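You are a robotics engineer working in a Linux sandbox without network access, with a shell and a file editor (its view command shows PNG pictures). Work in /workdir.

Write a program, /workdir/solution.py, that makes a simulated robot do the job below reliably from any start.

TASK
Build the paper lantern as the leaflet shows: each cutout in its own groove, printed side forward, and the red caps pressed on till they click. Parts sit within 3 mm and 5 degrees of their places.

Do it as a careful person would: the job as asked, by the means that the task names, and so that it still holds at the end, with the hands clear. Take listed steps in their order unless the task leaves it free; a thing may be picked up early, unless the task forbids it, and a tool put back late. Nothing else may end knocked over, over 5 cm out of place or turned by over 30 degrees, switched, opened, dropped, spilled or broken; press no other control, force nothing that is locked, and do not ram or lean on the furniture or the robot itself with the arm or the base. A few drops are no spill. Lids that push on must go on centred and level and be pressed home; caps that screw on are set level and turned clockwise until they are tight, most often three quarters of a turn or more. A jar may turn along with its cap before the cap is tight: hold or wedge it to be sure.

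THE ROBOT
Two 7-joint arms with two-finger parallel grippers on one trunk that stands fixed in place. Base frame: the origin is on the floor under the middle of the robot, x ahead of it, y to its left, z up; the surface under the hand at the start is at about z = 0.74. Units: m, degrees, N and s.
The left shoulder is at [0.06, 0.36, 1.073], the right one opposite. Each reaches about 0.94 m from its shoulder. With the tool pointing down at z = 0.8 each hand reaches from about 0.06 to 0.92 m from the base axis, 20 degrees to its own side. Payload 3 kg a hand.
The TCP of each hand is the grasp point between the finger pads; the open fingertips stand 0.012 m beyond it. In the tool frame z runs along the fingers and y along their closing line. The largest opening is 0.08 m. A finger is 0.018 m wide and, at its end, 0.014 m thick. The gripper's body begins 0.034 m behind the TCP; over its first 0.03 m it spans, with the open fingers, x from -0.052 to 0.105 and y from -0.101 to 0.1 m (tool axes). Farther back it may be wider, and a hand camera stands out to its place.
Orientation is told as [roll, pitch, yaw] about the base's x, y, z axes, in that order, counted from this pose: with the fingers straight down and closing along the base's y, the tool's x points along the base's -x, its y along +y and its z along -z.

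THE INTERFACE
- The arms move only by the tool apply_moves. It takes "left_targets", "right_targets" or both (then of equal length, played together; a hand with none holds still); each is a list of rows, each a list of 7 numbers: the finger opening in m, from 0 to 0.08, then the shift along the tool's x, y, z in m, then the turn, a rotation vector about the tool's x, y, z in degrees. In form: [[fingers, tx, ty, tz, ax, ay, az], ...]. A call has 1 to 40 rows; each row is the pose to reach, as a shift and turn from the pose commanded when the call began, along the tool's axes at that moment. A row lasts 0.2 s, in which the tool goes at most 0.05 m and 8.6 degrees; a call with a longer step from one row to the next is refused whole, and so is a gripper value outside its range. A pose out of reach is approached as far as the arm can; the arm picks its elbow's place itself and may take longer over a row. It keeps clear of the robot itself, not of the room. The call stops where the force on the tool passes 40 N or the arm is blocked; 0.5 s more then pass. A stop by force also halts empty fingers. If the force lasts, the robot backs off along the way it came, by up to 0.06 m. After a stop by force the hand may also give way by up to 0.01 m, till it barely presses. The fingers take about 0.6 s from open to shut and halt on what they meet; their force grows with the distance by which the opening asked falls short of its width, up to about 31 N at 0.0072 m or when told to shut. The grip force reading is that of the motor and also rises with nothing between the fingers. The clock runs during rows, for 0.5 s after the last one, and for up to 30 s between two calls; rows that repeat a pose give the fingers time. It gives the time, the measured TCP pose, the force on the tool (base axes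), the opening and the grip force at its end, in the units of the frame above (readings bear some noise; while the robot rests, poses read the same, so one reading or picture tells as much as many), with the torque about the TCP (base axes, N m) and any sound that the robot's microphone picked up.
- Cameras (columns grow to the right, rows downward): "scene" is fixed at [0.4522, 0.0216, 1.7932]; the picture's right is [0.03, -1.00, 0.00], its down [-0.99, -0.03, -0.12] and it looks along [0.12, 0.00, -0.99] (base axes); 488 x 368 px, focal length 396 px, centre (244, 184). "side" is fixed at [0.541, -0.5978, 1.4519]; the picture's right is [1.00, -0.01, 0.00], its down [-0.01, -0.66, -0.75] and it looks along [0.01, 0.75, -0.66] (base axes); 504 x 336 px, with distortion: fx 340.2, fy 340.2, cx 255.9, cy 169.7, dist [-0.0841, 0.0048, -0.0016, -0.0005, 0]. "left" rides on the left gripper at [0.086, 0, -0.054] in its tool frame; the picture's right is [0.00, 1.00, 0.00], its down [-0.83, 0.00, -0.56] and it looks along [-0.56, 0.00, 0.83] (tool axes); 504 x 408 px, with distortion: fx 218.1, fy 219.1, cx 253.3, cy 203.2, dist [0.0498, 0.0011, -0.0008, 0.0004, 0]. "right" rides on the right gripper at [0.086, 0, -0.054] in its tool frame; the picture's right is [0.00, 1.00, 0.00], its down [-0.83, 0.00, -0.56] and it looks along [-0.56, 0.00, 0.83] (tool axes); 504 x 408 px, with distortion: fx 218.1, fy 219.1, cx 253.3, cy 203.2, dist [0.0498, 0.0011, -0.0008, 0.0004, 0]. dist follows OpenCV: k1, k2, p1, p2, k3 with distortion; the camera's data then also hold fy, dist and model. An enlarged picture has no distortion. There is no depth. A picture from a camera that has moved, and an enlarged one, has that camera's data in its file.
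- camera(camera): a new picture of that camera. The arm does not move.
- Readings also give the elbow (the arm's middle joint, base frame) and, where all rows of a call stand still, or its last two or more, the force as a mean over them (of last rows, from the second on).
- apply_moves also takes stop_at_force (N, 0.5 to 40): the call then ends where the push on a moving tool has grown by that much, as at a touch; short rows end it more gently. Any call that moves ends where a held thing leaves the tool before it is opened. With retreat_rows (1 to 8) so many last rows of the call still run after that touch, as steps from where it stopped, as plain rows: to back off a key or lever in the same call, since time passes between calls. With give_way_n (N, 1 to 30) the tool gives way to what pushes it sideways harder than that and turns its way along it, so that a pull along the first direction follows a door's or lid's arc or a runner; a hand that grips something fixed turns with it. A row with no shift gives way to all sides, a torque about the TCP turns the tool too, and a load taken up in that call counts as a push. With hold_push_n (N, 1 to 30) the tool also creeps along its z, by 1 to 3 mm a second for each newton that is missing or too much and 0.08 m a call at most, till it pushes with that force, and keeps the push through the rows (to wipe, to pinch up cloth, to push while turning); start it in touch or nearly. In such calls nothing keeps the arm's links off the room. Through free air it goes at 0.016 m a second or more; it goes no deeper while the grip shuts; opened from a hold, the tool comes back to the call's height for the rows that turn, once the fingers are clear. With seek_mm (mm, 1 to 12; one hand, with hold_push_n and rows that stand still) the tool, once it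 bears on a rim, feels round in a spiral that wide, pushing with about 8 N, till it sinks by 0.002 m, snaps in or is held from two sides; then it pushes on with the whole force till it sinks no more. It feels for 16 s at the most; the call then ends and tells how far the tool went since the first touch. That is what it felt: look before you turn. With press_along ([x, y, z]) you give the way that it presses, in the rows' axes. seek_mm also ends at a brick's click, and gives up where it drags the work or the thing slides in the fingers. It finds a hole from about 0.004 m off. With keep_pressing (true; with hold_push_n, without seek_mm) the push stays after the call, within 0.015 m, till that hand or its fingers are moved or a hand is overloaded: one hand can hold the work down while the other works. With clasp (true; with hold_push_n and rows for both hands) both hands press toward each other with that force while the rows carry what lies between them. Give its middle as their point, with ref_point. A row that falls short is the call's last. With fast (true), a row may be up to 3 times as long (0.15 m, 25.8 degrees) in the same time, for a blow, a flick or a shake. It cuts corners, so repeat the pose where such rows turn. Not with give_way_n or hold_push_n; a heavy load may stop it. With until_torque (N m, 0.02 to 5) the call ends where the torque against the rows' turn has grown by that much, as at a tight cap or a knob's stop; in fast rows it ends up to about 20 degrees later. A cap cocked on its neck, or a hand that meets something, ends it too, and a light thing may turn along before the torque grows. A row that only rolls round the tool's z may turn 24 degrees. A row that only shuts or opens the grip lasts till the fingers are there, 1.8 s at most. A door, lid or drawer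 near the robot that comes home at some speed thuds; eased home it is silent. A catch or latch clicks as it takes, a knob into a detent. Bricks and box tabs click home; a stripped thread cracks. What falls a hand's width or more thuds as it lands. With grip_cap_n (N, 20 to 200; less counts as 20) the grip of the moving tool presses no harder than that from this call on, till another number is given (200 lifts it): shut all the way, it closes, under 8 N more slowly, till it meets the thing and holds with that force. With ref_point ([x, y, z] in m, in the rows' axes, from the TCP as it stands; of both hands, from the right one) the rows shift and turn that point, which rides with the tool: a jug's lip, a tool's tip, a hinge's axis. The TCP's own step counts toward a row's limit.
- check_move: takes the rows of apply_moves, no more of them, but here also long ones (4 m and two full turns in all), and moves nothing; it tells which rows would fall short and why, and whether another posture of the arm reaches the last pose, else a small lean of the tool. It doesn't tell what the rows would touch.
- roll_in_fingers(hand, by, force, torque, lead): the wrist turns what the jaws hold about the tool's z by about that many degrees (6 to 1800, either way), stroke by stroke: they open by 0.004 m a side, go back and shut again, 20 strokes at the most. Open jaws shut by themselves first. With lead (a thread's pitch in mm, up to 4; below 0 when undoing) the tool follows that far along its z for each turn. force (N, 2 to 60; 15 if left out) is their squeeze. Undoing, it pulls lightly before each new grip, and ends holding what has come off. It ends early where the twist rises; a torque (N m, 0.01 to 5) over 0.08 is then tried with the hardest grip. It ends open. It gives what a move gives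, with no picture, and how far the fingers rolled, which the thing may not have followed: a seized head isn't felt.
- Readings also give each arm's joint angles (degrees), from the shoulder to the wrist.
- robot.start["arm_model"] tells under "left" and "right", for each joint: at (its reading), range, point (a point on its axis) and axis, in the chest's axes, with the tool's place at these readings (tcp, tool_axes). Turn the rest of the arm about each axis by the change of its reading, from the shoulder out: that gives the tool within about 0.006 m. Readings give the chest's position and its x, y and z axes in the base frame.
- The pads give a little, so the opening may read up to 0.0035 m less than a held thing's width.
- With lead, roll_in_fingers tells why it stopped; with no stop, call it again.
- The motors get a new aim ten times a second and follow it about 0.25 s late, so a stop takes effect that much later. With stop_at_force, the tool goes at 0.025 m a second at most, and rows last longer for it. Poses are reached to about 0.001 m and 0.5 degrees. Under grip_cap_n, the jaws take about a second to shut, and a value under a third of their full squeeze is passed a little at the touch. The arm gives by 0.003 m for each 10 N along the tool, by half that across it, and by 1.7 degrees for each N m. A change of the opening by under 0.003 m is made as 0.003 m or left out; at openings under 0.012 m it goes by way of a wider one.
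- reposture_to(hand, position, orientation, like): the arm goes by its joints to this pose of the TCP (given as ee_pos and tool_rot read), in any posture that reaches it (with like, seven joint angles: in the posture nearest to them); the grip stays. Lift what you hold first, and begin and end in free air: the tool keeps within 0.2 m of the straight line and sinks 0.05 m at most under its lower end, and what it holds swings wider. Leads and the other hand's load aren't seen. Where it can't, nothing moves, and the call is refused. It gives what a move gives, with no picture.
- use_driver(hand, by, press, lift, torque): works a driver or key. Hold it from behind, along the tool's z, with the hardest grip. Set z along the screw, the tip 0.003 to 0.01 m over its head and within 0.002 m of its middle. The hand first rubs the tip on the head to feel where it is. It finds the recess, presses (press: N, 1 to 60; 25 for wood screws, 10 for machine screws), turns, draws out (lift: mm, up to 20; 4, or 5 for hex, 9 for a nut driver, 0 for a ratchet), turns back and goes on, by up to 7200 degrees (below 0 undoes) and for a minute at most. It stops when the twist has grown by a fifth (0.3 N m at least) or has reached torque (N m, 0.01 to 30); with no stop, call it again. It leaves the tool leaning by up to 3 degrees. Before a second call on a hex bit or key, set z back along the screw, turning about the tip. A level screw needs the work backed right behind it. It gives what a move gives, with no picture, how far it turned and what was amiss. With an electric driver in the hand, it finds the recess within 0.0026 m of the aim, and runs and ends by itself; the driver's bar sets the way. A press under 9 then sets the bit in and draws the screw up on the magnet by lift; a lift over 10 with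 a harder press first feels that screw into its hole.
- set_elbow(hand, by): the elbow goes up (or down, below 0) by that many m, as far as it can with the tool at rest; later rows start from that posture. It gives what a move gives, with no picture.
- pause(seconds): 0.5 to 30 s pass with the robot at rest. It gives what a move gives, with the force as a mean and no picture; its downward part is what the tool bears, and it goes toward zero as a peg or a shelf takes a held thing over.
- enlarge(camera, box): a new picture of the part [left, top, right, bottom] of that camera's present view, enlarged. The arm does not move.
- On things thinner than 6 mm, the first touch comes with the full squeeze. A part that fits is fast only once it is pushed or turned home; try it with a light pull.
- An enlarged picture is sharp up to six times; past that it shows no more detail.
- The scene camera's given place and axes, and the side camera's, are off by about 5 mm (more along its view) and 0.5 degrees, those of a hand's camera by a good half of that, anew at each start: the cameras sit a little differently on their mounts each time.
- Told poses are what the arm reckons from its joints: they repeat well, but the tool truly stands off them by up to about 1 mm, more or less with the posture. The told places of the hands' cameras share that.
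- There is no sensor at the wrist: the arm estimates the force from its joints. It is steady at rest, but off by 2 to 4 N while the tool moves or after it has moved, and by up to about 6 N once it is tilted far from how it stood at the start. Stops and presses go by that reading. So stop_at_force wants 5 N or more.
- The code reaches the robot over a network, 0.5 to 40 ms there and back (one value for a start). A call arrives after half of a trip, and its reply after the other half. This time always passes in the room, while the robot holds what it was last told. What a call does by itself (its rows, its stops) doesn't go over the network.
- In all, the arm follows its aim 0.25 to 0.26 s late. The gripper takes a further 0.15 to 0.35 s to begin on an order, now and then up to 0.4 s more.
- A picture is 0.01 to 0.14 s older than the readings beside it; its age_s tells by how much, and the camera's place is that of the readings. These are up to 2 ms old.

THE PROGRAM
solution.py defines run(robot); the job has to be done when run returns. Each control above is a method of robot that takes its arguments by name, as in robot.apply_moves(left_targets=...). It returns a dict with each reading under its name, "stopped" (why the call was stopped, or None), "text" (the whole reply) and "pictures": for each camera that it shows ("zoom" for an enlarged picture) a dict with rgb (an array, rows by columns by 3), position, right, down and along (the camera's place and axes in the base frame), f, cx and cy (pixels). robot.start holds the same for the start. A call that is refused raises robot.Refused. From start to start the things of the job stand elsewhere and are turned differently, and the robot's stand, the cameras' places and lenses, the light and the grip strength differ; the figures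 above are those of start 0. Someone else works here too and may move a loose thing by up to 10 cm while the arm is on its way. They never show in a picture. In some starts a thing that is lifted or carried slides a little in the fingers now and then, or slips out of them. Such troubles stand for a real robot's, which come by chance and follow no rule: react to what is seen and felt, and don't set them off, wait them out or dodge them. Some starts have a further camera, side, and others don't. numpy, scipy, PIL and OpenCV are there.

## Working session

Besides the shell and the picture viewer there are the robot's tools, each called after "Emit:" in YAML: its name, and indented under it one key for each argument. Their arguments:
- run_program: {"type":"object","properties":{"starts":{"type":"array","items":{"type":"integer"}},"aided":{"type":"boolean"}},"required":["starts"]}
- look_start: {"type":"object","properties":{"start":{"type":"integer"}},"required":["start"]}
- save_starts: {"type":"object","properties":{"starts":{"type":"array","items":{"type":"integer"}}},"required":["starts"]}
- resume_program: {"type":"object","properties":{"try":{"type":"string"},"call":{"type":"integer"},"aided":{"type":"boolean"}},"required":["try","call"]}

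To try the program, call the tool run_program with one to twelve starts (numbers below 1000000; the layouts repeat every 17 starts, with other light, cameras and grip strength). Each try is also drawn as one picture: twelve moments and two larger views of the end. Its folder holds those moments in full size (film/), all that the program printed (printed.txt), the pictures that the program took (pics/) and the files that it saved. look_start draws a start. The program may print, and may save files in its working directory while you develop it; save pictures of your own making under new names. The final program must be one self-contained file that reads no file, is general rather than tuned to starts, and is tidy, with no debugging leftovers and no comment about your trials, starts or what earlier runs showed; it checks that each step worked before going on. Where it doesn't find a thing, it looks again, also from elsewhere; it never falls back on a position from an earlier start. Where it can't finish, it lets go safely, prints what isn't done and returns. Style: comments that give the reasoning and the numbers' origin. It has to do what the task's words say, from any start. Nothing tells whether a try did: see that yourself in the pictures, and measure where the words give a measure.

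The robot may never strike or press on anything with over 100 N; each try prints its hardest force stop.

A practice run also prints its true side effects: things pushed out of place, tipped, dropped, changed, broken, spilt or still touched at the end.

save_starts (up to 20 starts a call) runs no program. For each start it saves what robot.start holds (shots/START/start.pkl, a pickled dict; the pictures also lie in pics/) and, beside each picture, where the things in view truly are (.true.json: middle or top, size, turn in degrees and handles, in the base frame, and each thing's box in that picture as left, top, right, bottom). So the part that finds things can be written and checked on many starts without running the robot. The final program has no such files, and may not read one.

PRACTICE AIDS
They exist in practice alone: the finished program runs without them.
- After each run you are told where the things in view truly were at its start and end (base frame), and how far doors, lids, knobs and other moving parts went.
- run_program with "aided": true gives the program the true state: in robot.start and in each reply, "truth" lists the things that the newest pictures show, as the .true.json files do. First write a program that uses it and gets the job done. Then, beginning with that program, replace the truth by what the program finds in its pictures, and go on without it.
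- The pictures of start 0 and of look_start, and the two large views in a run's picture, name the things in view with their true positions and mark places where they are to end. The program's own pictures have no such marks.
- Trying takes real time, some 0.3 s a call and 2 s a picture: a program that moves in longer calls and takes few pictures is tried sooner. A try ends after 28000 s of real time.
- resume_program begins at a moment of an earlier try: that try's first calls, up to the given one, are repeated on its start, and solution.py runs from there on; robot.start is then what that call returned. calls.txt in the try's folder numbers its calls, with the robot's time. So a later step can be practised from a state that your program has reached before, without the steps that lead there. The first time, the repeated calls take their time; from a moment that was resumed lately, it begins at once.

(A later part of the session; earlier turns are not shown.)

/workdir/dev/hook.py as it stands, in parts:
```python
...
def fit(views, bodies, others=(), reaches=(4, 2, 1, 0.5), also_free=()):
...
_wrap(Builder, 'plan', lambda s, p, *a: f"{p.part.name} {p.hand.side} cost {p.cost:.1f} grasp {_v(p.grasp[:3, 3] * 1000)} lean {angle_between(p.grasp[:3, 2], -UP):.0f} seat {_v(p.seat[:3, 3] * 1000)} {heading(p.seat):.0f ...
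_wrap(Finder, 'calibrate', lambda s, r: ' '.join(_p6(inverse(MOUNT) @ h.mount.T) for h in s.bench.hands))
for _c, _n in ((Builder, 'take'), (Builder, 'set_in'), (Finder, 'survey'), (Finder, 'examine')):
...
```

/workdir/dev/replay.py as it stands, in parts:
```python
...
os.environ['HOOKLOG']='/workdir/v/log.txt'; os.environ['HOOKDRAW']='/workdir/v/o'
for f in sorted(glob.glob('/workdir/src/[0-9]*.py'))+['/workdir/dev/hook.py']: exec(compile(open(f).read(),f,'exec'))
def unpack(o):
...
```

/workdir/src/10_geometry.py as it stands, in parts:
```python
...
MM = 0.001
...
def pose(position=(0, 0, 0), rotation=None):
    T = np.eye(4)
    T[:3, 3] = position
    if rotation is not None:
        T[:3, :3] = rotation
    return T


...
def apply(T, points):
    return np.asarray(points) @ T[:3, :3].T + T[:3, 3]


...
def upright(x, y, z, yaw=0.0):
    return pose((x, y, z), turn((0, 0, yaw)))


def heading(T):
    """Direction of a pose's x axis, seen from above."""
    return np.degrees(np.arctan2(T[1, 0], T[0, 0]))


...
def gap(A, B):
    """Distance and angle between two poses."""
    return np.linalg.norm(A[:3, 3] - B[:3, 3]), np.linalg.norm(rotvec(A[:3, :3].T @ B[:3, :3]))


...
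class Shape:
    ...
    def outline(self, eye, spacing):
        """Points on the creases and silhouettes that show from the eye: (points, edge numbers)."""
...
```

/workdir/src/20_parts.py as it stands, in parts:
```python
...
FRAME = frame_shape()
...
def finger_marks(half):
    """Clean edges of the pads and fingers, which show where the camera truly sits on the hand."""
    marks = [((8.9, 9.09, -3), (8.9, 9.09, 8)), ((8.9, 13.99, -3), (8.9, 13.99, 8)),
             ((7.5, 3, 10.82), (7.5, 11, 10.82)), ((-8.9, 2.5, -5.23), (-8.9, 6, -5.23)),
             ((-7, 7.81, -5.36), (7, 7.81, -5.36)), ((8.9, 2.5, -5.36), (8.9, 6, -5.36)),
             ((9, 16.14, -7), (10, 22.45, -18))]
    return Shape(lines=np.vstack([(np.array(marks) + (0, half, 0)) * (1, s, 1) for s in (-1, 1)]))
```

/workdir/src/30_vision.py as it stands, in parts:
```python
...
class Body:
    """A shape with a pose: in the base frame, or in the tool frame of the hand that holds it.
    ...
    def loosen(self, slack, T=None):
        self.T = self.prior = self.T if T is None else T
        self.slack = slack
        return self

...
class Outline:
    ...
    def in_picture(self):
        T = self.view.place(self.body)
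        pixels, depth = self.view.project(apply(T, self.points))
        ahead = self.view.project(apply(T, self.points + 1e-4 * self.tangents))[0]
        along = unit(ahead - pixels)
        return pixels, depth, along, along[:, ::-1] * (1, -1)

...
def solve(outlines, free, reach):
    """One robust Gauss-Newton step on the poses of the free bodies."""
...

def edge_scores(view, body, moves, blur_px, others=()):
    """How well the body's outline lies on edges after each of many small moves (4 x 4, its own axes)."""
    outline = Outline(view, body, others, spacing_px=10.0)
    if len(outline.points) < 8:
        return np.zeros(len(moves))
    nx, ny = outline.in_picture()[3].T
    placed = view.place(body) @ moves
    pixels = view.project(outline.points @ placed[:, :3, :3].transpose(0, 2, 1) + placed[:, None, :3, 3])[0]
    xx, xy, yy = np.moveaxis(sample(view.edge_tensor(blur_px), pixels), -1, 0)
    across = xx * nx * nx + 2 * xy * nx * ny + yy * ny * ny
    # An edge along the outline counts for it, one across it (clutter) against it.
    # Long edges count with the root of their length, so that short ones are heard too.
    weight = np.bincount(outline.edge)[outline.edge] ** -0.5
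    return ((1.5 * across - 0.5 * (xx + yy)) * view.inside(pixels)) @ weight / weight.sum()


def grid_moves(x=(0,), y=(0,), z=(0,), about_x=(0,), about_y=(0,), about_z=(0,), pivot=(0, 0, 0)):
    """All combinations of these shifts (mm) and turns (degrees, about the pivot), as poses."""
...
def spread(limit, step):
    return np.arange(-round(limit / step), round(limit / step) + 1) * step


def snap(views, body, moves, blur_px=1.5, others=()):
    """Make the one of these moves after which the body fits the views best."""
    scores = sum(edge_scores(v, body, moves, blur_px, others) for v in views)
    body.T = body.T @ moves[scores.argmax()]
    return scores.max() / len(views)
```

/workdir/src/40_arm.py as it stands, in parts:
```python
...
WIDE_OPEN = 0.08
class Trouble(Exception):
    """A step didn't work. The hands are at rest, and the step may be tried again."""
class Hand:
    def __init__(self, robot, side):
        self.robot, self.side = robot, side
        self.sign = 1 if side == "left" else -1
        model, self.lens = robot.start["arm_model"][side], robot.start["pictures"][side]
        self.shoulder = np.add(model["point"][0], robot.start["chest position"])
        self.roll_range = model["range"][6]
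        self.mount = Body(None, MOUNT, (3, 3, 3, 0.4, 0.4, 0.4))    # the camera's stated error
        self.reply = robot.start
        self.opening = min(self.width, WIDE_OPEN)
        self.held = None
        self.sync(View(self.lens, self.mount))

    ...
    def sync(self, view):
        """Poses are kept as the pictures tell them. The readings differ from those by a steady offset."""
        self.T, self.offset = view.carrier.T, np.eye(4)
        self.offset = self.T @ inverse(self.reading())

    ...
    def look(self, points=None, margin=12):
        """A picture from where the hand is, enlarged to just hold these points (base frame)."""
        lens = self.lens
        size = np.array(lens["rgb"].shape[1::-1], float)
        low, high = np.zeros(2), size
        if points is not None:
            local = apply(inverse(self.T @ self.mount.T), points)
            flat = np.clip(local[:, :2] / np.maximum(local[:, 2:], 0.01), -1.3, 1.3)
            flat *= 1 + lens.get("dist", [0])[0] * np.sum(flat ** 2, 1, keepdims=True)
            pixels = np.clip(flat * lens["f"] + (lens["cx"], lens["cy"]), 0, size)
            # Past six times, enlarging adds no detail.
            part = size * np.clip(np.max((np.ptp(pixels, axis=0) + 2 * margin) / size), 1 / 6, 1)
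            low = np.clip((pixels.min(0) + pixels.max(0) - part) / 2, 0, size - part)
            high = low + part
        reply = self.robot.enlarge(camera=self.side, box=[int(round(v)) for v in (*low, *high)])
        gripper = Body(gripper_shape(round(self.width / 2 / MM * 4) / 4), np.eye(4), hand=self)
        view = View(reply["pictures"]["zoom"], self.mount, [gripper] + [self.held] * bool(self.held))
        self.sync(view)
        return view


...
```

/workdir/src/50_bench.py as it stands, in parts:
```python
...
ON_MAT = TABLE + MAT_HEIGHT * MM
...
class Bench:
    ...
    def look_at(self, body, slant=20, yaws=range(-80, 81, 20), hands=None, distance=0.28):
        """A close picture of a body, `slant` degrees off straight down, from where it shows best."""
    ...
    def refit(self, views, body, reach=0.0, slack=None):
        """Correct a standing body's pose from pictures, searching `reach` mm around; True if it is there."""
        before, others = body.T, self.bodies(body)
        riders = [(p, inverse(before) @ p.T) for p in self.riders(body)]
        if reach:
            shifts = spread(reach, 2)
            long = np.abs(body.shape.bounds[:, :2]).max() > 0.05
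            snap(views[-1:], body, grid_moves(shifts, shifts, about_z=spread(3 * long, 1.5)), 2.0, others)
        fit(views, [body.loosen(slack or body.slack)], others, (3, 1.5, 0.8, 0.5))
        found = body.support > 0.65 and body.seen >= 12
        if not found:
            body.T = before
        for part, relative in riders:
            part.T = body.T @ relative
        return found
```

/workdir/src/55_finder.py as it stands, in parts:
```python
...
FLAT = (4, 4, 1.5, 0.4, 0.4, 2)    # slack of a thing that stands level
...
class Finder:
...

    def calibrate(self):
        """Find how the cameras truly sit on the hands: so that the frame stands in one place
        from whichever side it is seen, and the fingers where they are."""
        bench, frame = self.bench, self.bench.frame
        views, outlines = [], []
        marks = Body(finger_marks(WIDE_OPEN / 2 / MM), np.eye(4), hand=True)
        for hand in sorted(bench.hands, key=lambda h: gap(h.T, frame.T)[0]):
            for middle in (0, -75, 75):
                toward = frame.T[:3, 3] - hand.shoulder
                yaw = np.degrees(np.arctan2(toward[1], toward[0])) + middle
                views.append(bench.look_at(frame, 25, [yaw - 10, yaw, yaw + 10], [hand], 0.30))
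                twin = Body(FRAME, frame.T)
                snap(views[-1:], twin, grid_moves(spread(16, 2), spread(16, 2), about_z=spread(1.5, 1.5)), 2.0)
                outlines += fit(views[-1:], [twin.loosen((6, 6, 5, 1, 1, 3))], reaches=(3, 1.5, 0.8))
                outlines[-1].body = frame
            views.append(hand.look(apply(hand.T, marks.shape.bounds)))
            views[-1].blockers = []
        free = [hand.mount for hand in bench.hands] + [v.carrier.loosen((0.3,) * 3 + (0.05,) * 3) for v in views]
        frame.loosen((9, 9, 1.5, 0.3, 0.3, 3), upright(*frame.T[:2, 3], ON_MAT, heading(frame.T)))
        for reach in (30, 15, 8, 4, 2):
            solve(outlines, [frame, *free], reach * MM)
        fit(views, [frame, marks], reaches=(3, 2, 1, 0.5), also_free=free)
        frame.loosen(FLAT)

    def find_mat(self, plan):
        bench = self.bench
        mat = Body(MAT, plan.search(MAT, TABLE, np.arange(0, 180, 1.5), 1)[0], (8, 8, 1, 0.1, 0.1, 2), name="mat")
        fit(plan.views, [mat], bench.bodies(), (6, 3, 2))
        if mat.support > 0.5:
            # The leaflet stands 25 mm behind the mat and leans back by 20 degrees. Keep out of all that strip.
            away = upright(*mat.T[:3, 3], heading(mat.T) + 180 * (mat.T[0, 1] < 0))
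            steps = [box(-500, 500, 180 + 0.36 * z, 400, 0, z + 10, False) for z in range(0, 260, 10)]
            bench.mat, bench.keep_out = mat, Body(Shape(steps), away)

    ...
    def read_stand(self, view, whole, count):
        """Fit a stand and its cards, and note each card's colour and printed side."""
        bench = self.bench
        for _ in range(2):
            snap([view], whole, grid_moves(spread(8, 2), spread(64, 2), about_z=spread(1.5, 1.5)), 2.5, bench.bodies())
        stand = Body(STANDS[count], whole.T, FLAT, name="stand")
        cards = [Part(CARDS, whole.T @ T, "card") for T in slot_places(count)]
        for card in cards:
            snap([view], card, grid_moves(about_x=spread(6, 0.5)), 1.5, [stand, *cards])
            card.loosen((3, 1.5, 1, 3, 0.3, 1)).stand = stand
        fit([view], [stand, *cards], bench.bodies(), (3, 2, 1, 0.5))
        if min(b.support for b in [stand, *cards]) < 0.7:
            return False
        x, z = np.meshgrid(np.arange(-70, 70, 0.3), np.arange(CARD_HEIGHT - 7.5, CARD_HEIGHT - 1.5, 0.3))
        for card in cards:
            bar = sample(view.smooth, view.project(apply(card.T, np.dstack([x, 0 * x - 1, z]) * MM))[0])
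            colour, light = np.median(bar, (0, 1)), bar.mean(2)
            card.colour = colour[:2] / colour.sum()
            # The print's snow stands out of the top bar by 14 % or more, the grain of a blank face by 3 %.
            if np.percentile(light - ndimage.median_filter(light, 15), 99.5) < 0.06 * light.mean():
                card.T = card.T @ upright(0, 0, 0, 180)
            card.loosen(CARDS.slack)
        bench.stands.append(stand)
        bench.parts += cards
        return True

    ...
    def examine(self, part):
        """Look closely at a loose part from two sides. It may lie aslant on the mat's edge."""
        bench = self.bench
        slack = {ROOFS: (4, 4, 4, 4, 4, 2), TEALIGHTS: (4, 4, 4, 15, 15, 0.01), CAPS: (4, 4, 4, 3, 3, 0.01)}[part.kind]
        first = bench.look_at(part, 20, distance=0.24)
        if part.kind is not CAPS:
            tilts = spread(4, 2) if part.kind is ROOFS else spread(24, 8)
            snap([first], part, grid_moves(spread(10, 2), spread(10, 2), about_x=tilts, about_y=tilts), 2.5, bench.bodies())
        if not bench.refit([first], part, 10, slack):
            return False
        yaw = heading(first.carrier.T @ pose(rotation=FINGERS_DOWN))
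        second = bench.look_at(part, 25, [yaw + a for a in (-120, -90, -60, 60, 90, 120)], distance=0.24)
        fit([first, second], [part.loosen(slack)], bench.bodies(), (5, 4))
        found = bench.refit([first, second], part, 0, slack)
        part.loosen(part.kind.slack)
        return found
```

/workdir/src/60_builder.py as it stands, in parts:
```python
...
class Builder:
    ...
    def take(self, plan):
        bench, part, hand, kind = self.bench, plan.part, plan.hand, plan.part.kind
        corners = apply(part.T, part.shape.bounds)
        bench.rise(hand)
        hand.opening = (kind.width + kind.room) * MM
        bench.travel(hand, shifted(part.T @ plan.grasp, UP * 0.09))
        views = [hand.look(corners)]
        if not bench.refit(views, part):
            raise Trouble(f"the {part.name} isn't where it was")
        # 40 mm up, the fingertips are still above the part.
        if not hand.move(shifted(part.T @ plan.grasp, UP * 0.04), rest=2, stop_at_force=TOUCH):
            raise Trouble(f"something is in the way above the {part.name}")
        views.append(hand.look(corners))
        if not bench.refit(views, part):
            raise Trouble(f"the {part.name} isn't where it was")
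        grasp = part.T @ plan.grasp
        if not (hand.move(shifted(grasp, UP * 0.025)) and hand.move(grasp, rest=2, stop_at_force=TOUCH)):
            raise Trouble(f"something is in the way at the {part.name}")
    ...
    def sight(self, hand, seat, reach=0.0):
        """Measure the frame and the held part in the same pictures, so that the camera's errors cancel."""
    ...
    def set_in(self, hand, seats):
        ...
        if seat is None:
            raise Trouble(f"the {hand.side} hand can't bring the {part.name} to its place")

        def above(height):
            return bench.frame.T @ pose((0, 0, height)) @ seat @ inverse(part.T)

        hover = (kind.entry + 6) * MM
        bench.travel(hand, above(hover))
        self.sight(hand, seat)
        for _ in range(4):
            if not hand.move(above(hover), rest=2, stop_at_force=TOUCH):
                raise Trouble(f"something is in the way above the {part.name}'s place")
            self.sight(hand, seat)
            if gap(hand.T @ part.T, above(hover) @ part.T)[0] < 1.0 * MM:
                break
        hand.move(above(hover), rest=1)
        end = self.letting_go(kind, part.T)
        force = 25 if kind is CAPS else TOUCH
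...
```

View /workdir/v/t.png

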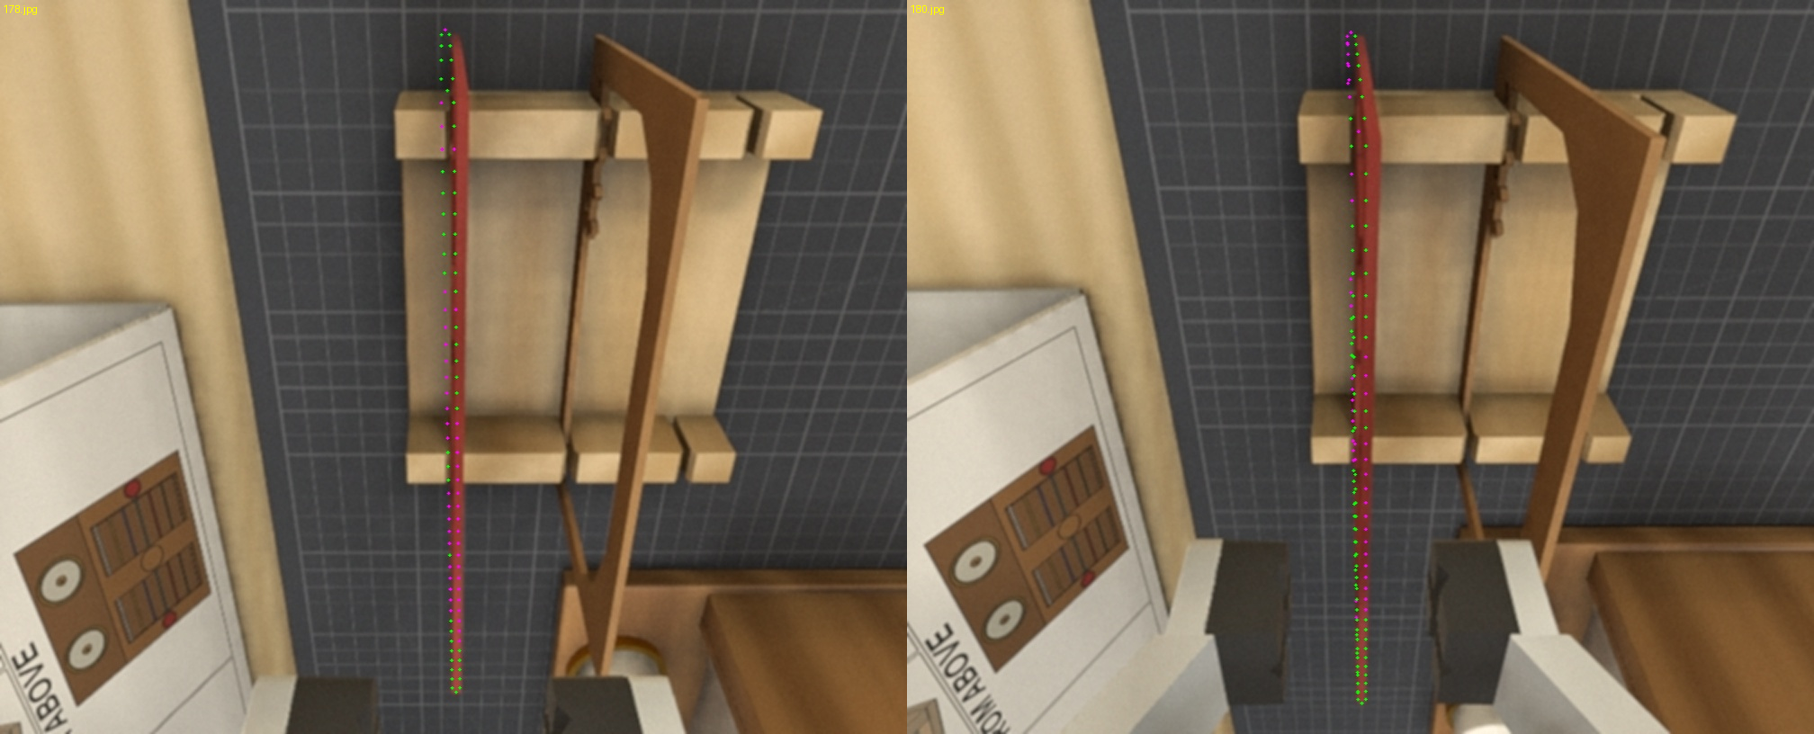

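```bash
cd /workdir; python - <<'E'
def sub(p,*pairs):
    p='/workdir/src/'+p; s=open(p).read()
    for a,b in zip(pairs[::2],pairs[1::2]):
        assert a in s,(p,a); s=s.replace(a,b)
    open(p,'w').write(s)
open('/workdir/dev/sub.py','w').write('''def sub(p,*pairs):
    p='/workdir/src/'+p; s=open(p).read()
    for a,b in zip(pairs[::2],pairs[1::2]):
        assert a in s,(p,a); s=s.replace(a,b)
    open(p,'w').write(s)
def between(p,a,b,new):
    p='/workdir/src/'+p; s=open(p).read(); i=s.index(a); j=s.index(b,i) if b else len(s)
    open(p,'w').write(s[:i]+new+s[j:])
''')
exec(open('/workdir/dev/sub.py').read())
sub('30_vision.py','def edge_scores(view, body, moves, blur_px, others=()):','def edge_scores(view, body, moves, blur, others=()):',
'''    nx, ny = outline.in_picture()[3].T
''','''    _, depth, _, normals = outline.in_picture()
    nx, ny = normals.T
    blur_px = max(1.0, round(2 * blur * MM * view.f / np.median(depth)) / 2)
''',
'''def snap(views, body, moves, blur_px=1.5, others=()):
    """Make the one of these moves after which the body fits the views best."""
    scores = sum(edge_scores(v, body, moves, blur_px, others) for v in views)''','''def snap(views, body, moves, blur, others=()):
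    """Make the one of these moves after which the body fits the views best, give or take `blur` mm."""
    scores = sum(edge_scores(v, body, moves, blur, others) for v in views)''')
sub('40_arm.py','''        self.reply = robot.start
''','''        self.base = np.eye(4)    # brings this arm's told poses into line with the other's
        self.reply = robot.start
''','''        self.sync(view)
        return view''','''        view.carrier.T = self.base @ view.carrier.T
        self.sync(view)
        return view''')
between('50_bench.py','        if reach:\n','        found = body.support','''        turns = np.abs(body.shape.bounds[:, :2]).max() > 0.05    # the small parts are round
        coarse, fine = spread(reach, 1.5), spread(1.5, 0.5)
        snap(views[-1:], body, grid_moves(coarse, coarse, about_z=spread(reach / 4 * turns, 1)), 0.9, others)
        snap(views[-1:], body, grid_moves(fine, fine, about_z=spread(0.8 * turns, 0.4)), 0.3, others)
        fit(views, [body.loosen(slack or body.slack)], others, (1.5, 1, 0.6, 0.4))
''')
between('55_finder.py','    def calibrate','    def find_mat','''    def calibrate(self):
        """Find how the cameras truly sit on the hands: so that the frame stands in one place
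        from whichever side it is seen, and the fingers where they are."""
        bench, frame = self.bench, self.bench.frame
        marks = Body(finger_marks(WIDE_OPEN / 2 / MM), np.eye(4), hand=True)
        seen_at = {}
        for hand in sorted(bench.hands, key=lambda h: gap(h.T, frame.T)[0]):
            own = Body(FRAME, upright(*frame.T[:2, 3], ON_MAT, heading(frame.T)), (9, 9, 2, 0.4, 0.4, 3))
            toward = frame.T[:3, 3] - hand.shoulder
            views, outlines = [], []
            for yaw in np.degrees(np.arctan2(toward[1], toward[0])) + np.array([0, -80, 80]):
                views.append(bench.look_at(frame, 25, yaw + spread(10, 10), [hand], 0.30))
                twin = Body(FRAME, frame.T)
                snap(views[-1:], twin, grid_moves(spread(16, 2), spread(16, 2), about_z=spread(1, 1)), 1.2)
                outlines += fit(views[-1:], [twin.loosen((6, 6, 5, 1, 1, 3))], reaches=(3, 1.5, 0.8))
                outlines[-1].body = own
            free = [hand.mount] + [v.carrier.loosen((0.3, 0.3, 0.3, 0.05, 0.05, 0.05)) for v in views]
            for reach in (30, 15, 8, 4, 2):
                solve(outlines, [own, *free], reach * MM)
            views.append(hand.look(apply(hand.T, marks.shape.bounds)))
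            views[-1].blockers = []
            fit(views, [own, marks], reaches=(3, 2, 1, 0.5), also_free=free)
            seen_at[hand] = own.T
        # Each arm stands off its told poses by its own millimetre or so. Let them meet in the middle.
        middle = np.mean([T[:3, 3] for T in seen_at.values()], 0)
        for hand, T in seen_at.items():
            hand.base = pose(middle - T[:3, 3])
            frame.loosen(FLAT, hand.base @ T)

''')
sub('55_finder.py','about_z=spread(1.5, 1.5)), 2.5, bench','about_z=spread(1.5, 1.5)), 1.2, bench','grid_moves(about_x=spread(6, 0.5)), 1.5','grid_moves(about_x=spread(6, 0.4)), 0.5','about_y=tilts), 2.5, bench','about_y=tilts), 1.5, bench')
sub('60_builder.py','''        if not bench.refit(views, part):
            raise Trouble(f"the {part.name} isn't where it was")
        # 40''','''        if not all(bench.refit(views, body, 6) for body in (part.stand, part) if body):
            raise Trouble(f"the {part.name} isn't where it was")
        # 40''','self.sight(hand, seat)\n        for','self.sight(hand, seat, 6)\n        for')
E
sed -i "s/_p6(inverse(MOUNT) @ h.mount.T) for h/_p6(inverse(MOUNT) @ h.mount.T) + _v(h.base[:3, 3] * 1000) for h/" dev/hook.py
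python dev/replay.py 011_start0 | tail -1; grep -E "calibrate|village|TROUBLE|Error" v/log.txt | cut -c1-200; grep "fit" v/log.txt | awk '{print $4,$5,$6,$7}' | tr '\n' ';' | cut -c1-3000; python dev/build.py dev/hook.py
```

```text
Not done: the star isn't where it was
 26  46.0 calibrate [-1.0 -2.3 -3.3][0.3 0.3 -0.3][-1.0 -0.1 0.1] [-2.5 1.7 2.0][0.1 0.3 -0.2][1.0 0.1 -0.1] cpu 1.6
119 186.8 TROUBLE the star isn't where it was
[11] frame 0.95/640 moved;[13] 0.92/597 moved [-0.7;[15] 0.90/703 moved [0.9;[17] 0.92/657 moved [0.2;[13, 15, 17, 18];[13, 15, 17, 18];[21] 0.95/620 moved [1.4;[23] 0.94/703 moved [1.6;[25] 0.96/608 moved [-1.5;[21, 23, 25, 26];[21, 23, 25, 26];[3, 6, 9] mat;[28] stand 0.96/94 moved;[28] card 1.00/130 moved;[28] card 1.00/98 moved;[28] card 0.99/88 moved;[28] card 0.38/78 moved;[28] stand 0.96/94 moved;[28] card 1.00/130 moved;[28] card 1.00/98 moved;[28] card 0.99/88 moved;[30] stand 0.97/94 moved;[30] card 0.99/131 moved;[30] card 1.00/100 moved;[30] card 1.00/87 moved;[30] card 0.99/80 moved;[32] roof 0.73/430 moved;[32, 34] roof 0.88/840;[32, 34] roof 0.94/840;[37] tealight 0.99/88 moved;[37, 39] tealight 0.79/181;[37, 39] tealight 0.80/179;[41] tealight 1.00/88 moved;[41, 43] tealight 0.98/180;[41, 43] tealight 1.00/180;[45] cap 1.00/56 moved;[45, 47] cap 0.97/115;[45, 47] cap 1.00/113;[49] cap 1.00/56 moved;[49, 51] cap 0.96/114;[49, 51] cap 1.00/114;[54] tealight 1.00/95 moved;[54, 56] tealight 0.93/217;[62, 63] frame 0.99/841;[62, 63] tealight 0.97/107;[65, 66] frame 1.00/409;[65, 66] tealight 0.98/125;[68, 69] frame 0.99/408;[68, 69] tealight 0.99/125;[74] frame 0.99/231 moved;[74] tealight 0.96/75 moved;[77] tealight 1.00/92 moved;[77, 79] tealight 1.00/203;[85, 86] frame 0.96/1059;[85, 86] tealight 0.99/105;[88, 89] frame 0.88/326;[88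, 89] tealight 0.98/121;[94] frame 0.98/253 moved;[94] tealight 0.99/72 moved;[97] stand 0.84/157 moved;[97] diffuser 0.97/118 moved;[97, 99] diffuser 0.95/255;[105, 106] frame 0.96/901;[105, 106] diffuser 1.00/142;[108, 109] frame 0.96/863;[108, 109] diffuser 0.99/142;[114] frame 0.93/552 moved;[114] diffuser 1.00/109 moved;[117] stand 0.79/224 moved;[117] star 0.77/115 moved;[117, 119] star 0.65/265;
1412 lines
```

```bash
cd /workdir; ls; ls runs | tail -20; wc -l src/* dev/*; cat src/00_head.py src/10_geometry.py src/20_parts.py
```

```text
dev
log.txt
pics
runs
shots
solution.py
src
start0
v
002_start0
003_start0
004_start0
005_start3
006_start20
006_start3
007_start4
008_start4
009_start18
009_start19
009_start21
009_start22
009_start23
009_start24
009_start27
009_start28
009_start32
010_start0
011_start0
    12 src/00_head.py
   201 src/10_geometry.py
    94 src/20_parts.py
   231 src/30_vision.py
    56 src/35_search.py
   193 src/40_arm.py
    61 src/45_kinds.py
    97 src/50_bench.py
   207 src/55_finder.py
   180 src/60_builder.py
    28 dev/ba_fing.py
    41 dev/ba_frame.py
    78 dev/ba_rest.py
    25 dev/ba_tea.py
    32 dev/base.py
     7 dev/build.py
    15 dev/grab.py
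    70 dev/hook.py
    76 dev/lib.py
     2 dev/mounts.pkl
    38 dev/reach.py
    21 dev/replay.py
     8 dev/sub.py
    23 dev/t_search.py
    23 dev/t_search2.py
    14 dev/tile.py
    19 dev/tri.py
    14 dev/truths.py
    27 dev/x_survey.py
  1893 total
import collections
import dataclasses
import functools
import itertools

import cv2
import numpy as np
from scipy import fft, ndimage
from scipy.optimize import linear_sum_assignment
from scipy.spatial.transform import Rotation


# ----------------------------------------------------------------------------------------------
# Poses: 4 x 4 matrices, metres and degrees
# ----------------------------------------------------------------------------------------------

MM = 0.001
UP = np.array([0.0, 0.0, 1.0])
FINGERS_DOWN = np.diag([-1.0, 1.0, -1.0])    # the tool's axes at roll = pitch = yaw = 0


def pose(position=(0, 0, 0), rotation=None):
    T = np.eye(4)
    T[:3, 3] = position
    if rotation is not None:
        T[:3, :3] = rotation
    return T


def turn(rotvec):
    """Rotation matrix of a rotation vector in degrees."""
    return cv2.Rodrigues(np.radians(np.asarray(rotvec, float)))[0]


def rotvec(R):
    return Rotation.from_matrix(R[:3, :3]).as_rotvec(degrees=True)


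def inverse(T):
    return pose(-T[:3, :3].T @ T[:3, 3], T[:3, :3].T)


def apply(T, points):
    return np.asarray(points) @ T[:3, :3].T + T[:3, 3]


def shifted(T, shift):
    """T moved along the base's axes."""
    return pose(T[:3, 3] + shift, T[:3, :3])


def upright(x, y, z, yaw=0.0):
    return pose((x, y, z), turn((0, 0, yaw)))


def heading(T):
    """Direction of a pose's x axis, seen from above."""
    return np.degrees(np.arctan2(T[1, 0], T[0, 0]))


def angle_between(a, b):
    return np.degrees(np.arctan2(np.linalg.norm(np.cross(a, b)), np.dot(a, b)))


def gap(A, B):
    """Distance and angle between two poses."""
    return np.linalg.norm(A[:3, 3] - B[:3, 3]), np.linalg.norm(rotvec(A[:3, :3].T @ B[:3, :3]))


def unit(v):
    v = np.asarray(v, float)
    return v / np.maximum(np.linalg.norm(v, axis=-1, keepdims=True), 1e-12)


def wrap(angle):
    return (angle + 180.0) % 360.0 - 180.0


def swing(a, b):
    """The smallest rotation that takes direction a to direction b."""
    return turn(unit(np.cross(a, b)) * angle_between(a, b))


# ----------------------------------------------------------------------------------------------
# Shapes: unions of convex solids. They give the edges to look for, what hides what, and clearance
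# ----------------------------------------------------------------------------------------------

class Solid:
    """A convex solid, lofted through loops of equally many corners (mm)."""

    def __init__(self, loops, drawn=True):
        V = np.asarray(loops, float) * MM
        rings, n = V.shape[:2]
        self.loops, self.corners, self.drawn = V, V.reshape(-1, 3), drawn
        middle = self.corners.mean(0)
        nxt = np.roll(V, -1, axis=1)
        sides = np.cross(nxt[1:] - V[:-1], V[1:] - nxt[:-1]).reshape(-1, 3)
        ends = [np.cross(loop, np.roll(loop, -1, axis=0)).sum(0) for loop in (V[0], V[-1])]
        self.normals = unit(np.vstack([sides] + ends))
        on_face = np.vstack([V[:-1].reshape(-1, 3), V[0, 0], V[-1, 0]])
        self.normals *= np.sign(np.sum(self.normals * (on_face - middle), 1))[:, None]
        self.offsets = np.sum(self.normals * on_face, 1)
        self.middle, self.radius = middle, np.linalg.norm(self.corners - middle, axis=1).max()
        # Each edge: its two corners and the two faces that meet in it.
        bottom, top = (rings - 1) * n, (rings - 1) * n + 1
        edges = []
        for r in range(rings):
            for i in range(n):
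                edges.append((r * n + i, r * n + (i + 1) % n,
                              (r - 1) * n + i if r else bottom, r * n + i if r < rings - 1 else top))
                if r < rings - 1:
                    edges.append((r * n + i, (r + 1) * n + i, r * n + (i - 1) % n, r * n + i))
        self.edges = np.array(edges)

    def outside(self, points):
        """How far outside each point lies (a lower bound; negative inside)."""
        return (points @ self.normals.T - self.offsets).max(-1)

    def skin(self, spacing):
        """Points all over the surface, at most so far apart."""
        V = self.loops
        hubs = [np.tile(loop.mean(0), (len(loop), 1)) for loop in (V[0], V[-1])]
        points = []
        for low, high in zip([hubs[0], *V], [*V, hubs[1]]):
            for t in np.linspace(0, 1, int(np.linalg.norm(high - low, axis=1).max() / spacing) + 2):
                loop = low + t * (high - low)
                for a, b in zip(loop, np.roll(loop, -1, axis=0)):
                    points.append(np.linspace(a, b, int(np.linalg.norm(b - a) / spacing) + 1, endpoint=False))
        return np.vstack(points)

    def hides(self, eye, points, grow):
        """Which lines of sight from the eye to the points pass through the solid, grown by so much."""
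        rays = points - eye
        t = np.clip((rays @ (self.middle - eye)) / np.sum(rays * rays, 1), 0, 1)
        hit = np.linalg.norm(eye + t[:, None] * rays - self.middle, axis=1) < self.radius + 2 * abs(grow)
        room = self.offsets + grow - self.normals @ eye
        speed = rays[hit] @ self.normals.T
        speed[np.abs(speed) < 1e-12] = 1e-12
        t = room / speed
        enter = np.where(speed < 0, t, 0).max(1)
        leave = np.where(speed > 0, t, 1).min(1)
        hit[hit] = enter < leave
        return hit


def rectangle(x0, x1, y0, y1, z):
    return [(x0, y0, z), (x1, y0, z), (x1, y1, z), (x0, y1, z)]


def box(x0, x1, y0, y1, z0, z1, drawn=True):
    return Solid([rectangle(x0, x1, y0, y1, z0), rectangle(x0, x1, y0, y1, z1)], drawn)


def lathe(profile, x=0.0, y=0.0, sides=32, drawn=True):
    """A solid of revolution about an upright axis; the profile lists (radius, height)."""
    a = np.arange(sides) * 2 * np.pi / sides
    return Solid([np.c_[x + r * np.cos(a), y + r * np.sin(a), np.full(sides, z)] for r, z in profile], drawn)


def circle(x, y, z, radius):
    """A level circle as a list of chords."""
    a = np.arange(33) * 2 * np.pi / 32
    points = np.c_[x + radius * np.cos(a), y + radius * np.sin(a), np.full(33, z)]
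    return list(zip(points[:-1], points[1:]))


class Shape:
    """Solids, plus further lines (pairs of points, mm) such as the rims of holes. One that
    isn't `creased` has rounded edges, and only its silhouette shows sharply."""

    def __init__(self, solids=(), lines=(), creased=True):
        self.solids, self.lines = list(solids), np.reshape(lines, (-1, 2, 3))
        parts = [(s.corners[s.edges[:, 0]], s.corners[s.edges[:, 1]],
                  s.normals[s.edges[:, 2]], s.normals[s.edges[:, 3]]) for s in solids if s.drawn]
        ends = self.lines * MM
        # Two opposite faces make a line a silhouette from wherever it is seen.
        parts.append((ends[:, 0], ends[:, 1], np.tile(UP, (len(ends), 1)), np.tile(-UP, (len(ends), 1))))
        self.a, self.b, self.n1, self.n2 = (np.vstack(p) for p in zip(*parts))
        self.sharp = creased & (np.sum(self.n1 * self.n2, 1) < np.cos(np.radians(40)))
        corners = np.vstack([s.corners for s in solids] + [self.a, self.b])
        self.bounds = np.array(list(itertools.product(*zip(corners.min(0), corners.max(0)))))

    def skin(self):
        return np.vstack([s.skin(4 * MM) for s in self.solids])

    def hides(self, eye, points, grow):
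        hidden = np.zeros(len(points), bool)
        for s in self.solids:
            hidden |= s.hides(eye, points, grow)
        return hidden

    def outline(self, eye, spacing):
        """Points on the creases and silhouettes that show from the eye: (points, edge numbers)."""
        front1 = np.sum(self.n1 * (eye - self.a), 1) > 0
        front2 = np.sum(self.n2 * (eye - self.a), 1) > 0
        shown = np.flatnonzero((front1 != front2) | (front1 & self.sharp))
        a, b = self.a[shown], self.b[shown]
        seen_length = np.linalg.norm(np.cross(unit(a - eye), unit(b - eye)), axis=1)
        counts = np.clip(np.round(seen_length / spacing), 1, 80).astype(int)
        edge = np.repeat(shown, counts)
        along = np.concatenate([(np.arange(c) + 0.5) / c for c in counts])
        points = self.a[edge] + along[:, None] * (self.b[edge] - self.a[edge])
        # An edge that touches a neighbouring solid is a seam or a shadowed corner, no clean edge.
        touching = sum((s.outside(points) < 0.05 * MM for s in self.solids), np.zeros(len(points))) > 1
        keep = ~touching & ~self.hides(eye, points, -0.1 * MM)
        return points[keep], edge[keep]


def joined(pieces):
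    """One shape made of several, each given as (shape, pose)."""
    return Shape([Solid(apply(T, s.loops) / MM, s.drawn) for shape, T in pieces for s in shape.solids],
                 np.vstack([apply(T, shape.lines * MM) / MM for shape, T in pieces]))


# ----------------------------------------------------------------------------------------------
# The kit and the hand. All sizes (mm) were measured in enlarged pictures taken from several sides
# ----------------------------------------------------------------------------------------------

TABLE = 0.74           # m, as the robot's description gives it
MAT_HEIGHT = 8.0

# The frame's axes: origin under the middle between the pins, x along the cards, y to the back.
FLOOR, RING_TOP, WALL_TOP, PIN_TOP = 14.0, 20.0, 118.9, 134.0
PIN_X, RING_X, RING_Y, GROOVE_PITCH = 83.0, 42.0, 88.0, 15.0
# A card's axes: origin in the middle of its lower edge, x along it, y to its unprinted back.
CARD_HEIGHT, CARD_HALF = 104.0, 75.0
STAND_FLOOR, STAND_TOP, SLOT_PITCH = 6.0, 32.0, 40.0
ROOF_PLATE = 7.0

# The leaflet's steps 3 to 9, which fill the grooves from the back to the front.
CARD_ORDER = ("diffuser", "star", "mountain", "forest", "village", "fir", "gate")


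def frame_shape():
    solids, lines = [box(-92.7, 92.7, -56.9, 114.6, 0, FLOOR - 0.4)], []    # less its bevels
    for s in (-1, 1):
        solids.append(box(s * 75.9, s * 89.7, -54.9, 54.9, FLOOR - 0.4, WALL_TOP))
        solids.append(lathe([(3, WALL_TOP), (3, 131.3), (1.8, PIN_TOP)], s * PIN_X, sides=16))
        lines += circle(s * RING_X, RING_Y, RING_TOP, 19.4) + circle(s * RING_X, RING_Y, RING_TOP, 22.55)
        for k in range(8):    # eight ribs leave seven grooves, 3.2 wide and 7.1 at the mouth
            y = (k - 3.5) * GROOVE_PITCH
            y0, y1 = max(y - 5.9, -54.9), min(y + 5.9, 54.9)
            loops = [rectangle(s * 70, s * 75.9, y0, y1, z) for z in (FLOOR - 0.4, 115.7)]
            loops.append(rectangle(s * 70, s * 75.9, y0 + 1.95 * (k > 0), y1 - 1.95 * (k < 7), WALL_TOP))
            solids.append(Solid(loops))
    solids += [lathe([(22.5, FLOOR), (22.5, RING_TOP - 0.2)], s * RING_X, RING_Y, 12, False) for s in (-1, 1)]
    return Shape(solids, lines)


def roof_shape():
    solids = [box(s * 72.1, s * 93, -56.9, 56.9, 0, ROOF_PLATE) for s in (-1, 1)]
    solids += [box(-72.1, 72.1, s * 49.1, s * 56.9, 0, ROOF_PLATE) for s in (-1, 1)]
    solids += [box(-14.9, 14.9, -49.1, 49.1, 0, ROOF_PLATE), lathe([(13, ROOF_PLATE), (13, 28.3), (12.6, 30)])]
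    return Shape(solids, circle(-PIN_X, 0, ROOF_PLATE, 3.8) + circle(PIN_X, 0, ROOF_PLATE, 3.8))


def slot_places(count):
    """Where a stand holds its cards, in its own axes (which are a card's)."""
    return [pose((0, (k - (count - 1) / 2) * SLOT_PITCH * MM, STAND_FLOOR * MM)) for k in range(count)]


def stand_shape(count):
    end = count * SLOT_PITCH / 2 - 4
    cuts = [-end] + [T[1, 3] / MM + d for T in slot_places(count) for d in (-2.7, 2.7)] + [end]
    posts = [box(s * 48, s * 60, a, b, STAND_FLOOR, STAND_TOP) for s in (-1, 1) for a, b in zip(cuts[::2], cuts[1::2])]
    return Shape([box(-59.8, 59.8, -end, end, 0, STAND_FLOOR)] + posts)


FRAME = frame_shape()
ROOF = roof_shape()
STANDS = {count: stand_shape(count) for count in (3, 4)}
CARD = Shape([box(-CARD_HALF, CARD_HALF, -1.03, 1.03, 0, CARD_HEIGHT)])
TEALIGHT = Shape([lathe([(17.4, 0), (18.46, 1.1), (18.46, 19.7), (17.6, 20.5)]),
                  lathe([(2.6, 20.5), (4.4, 26.4), (3.15, 33.4), (0.7, 39.1)], sides=16)], creased=False)
CAP = Shape([lathe([(9, 0), (9, 14.1), (8, 16.3), (6.8, 18.3), (4.7, 19.5), (2, 20)], sides=24)])
MAT = Shape([box(-390, 390, -160, 160, 0, MAT_HEIGHT)])

FINGERTIP = 12.0    # beyond the TCP


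@functools.lru_cache(maxsize=None)
def gripper_shape(half):
    """Fingers (opened by `half` each) and palm: what the hand's own camera sees of it."""
    solids = [Solid([rectangle(-21, 21, -96, 96, -34), rectangle(-25, 25, -105, 105, -45),
                     rectangle(-27, 27, -105, 105, -126)], False)]
    for s in (-1, 1):
        def across(x, y0, y1, z):
            return rectangle(-x, x, s * (half + y0), s * (half + y1), z)
        solids += [Solid([across(9, 0, 14, FINGERTIP), across(9, 0, 14, -5.3)], False),
                   Solid([across(9, 7.5, 15.3, -5.3), across(10.5, 17.5, 26.5, -24)], False),
                   Solid([across(10.5, 10.5, 26.5, -23), across(10.5, 10.5, 26.5, -34)], False)]
    return Shape(solids)


# The rest of the hand: the box at its back, the camera with its stalk, and the flange.
HAND_REST = Shape([box(-54, -28, -17, 17, -83, -43), box(74, 114, -15, 15, -84, -46), box(20, 80, -6, 6, -98, -66),
                   lathe([(46, -110), (46, -90)], sides=12), lathe([(92, -160), (92, -108)], sides=12)])


def finger_marks(half):
    """Clean edges of the pads and fingers, which show where the camera truly sits on the hand."""
    marks = [((8.9, 9.09, -3), (8.9, 9.09, 8)), ((8.9, 13.99, -3), (8.9, 13.99, 8)),
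             ((7.5, 3, 10.82), (7.5, 11, 10.82)), ((-8.9, 2.5, -5.23), (-8.9, 6, -5.23)),
             ((-7, 7.81, -5.36), (7, 7.81, -5.36)), ((8.9, 2.5, -5.36), (8.9, 6, -5.36)),
             ((9, 16.14, -7), (10, 22.45, -18))]
    return Shape(lines=np.vstack([(np.array(marks) + (0, half, 0)) * (1, s, 1) for s in (-1, 1)]))
```

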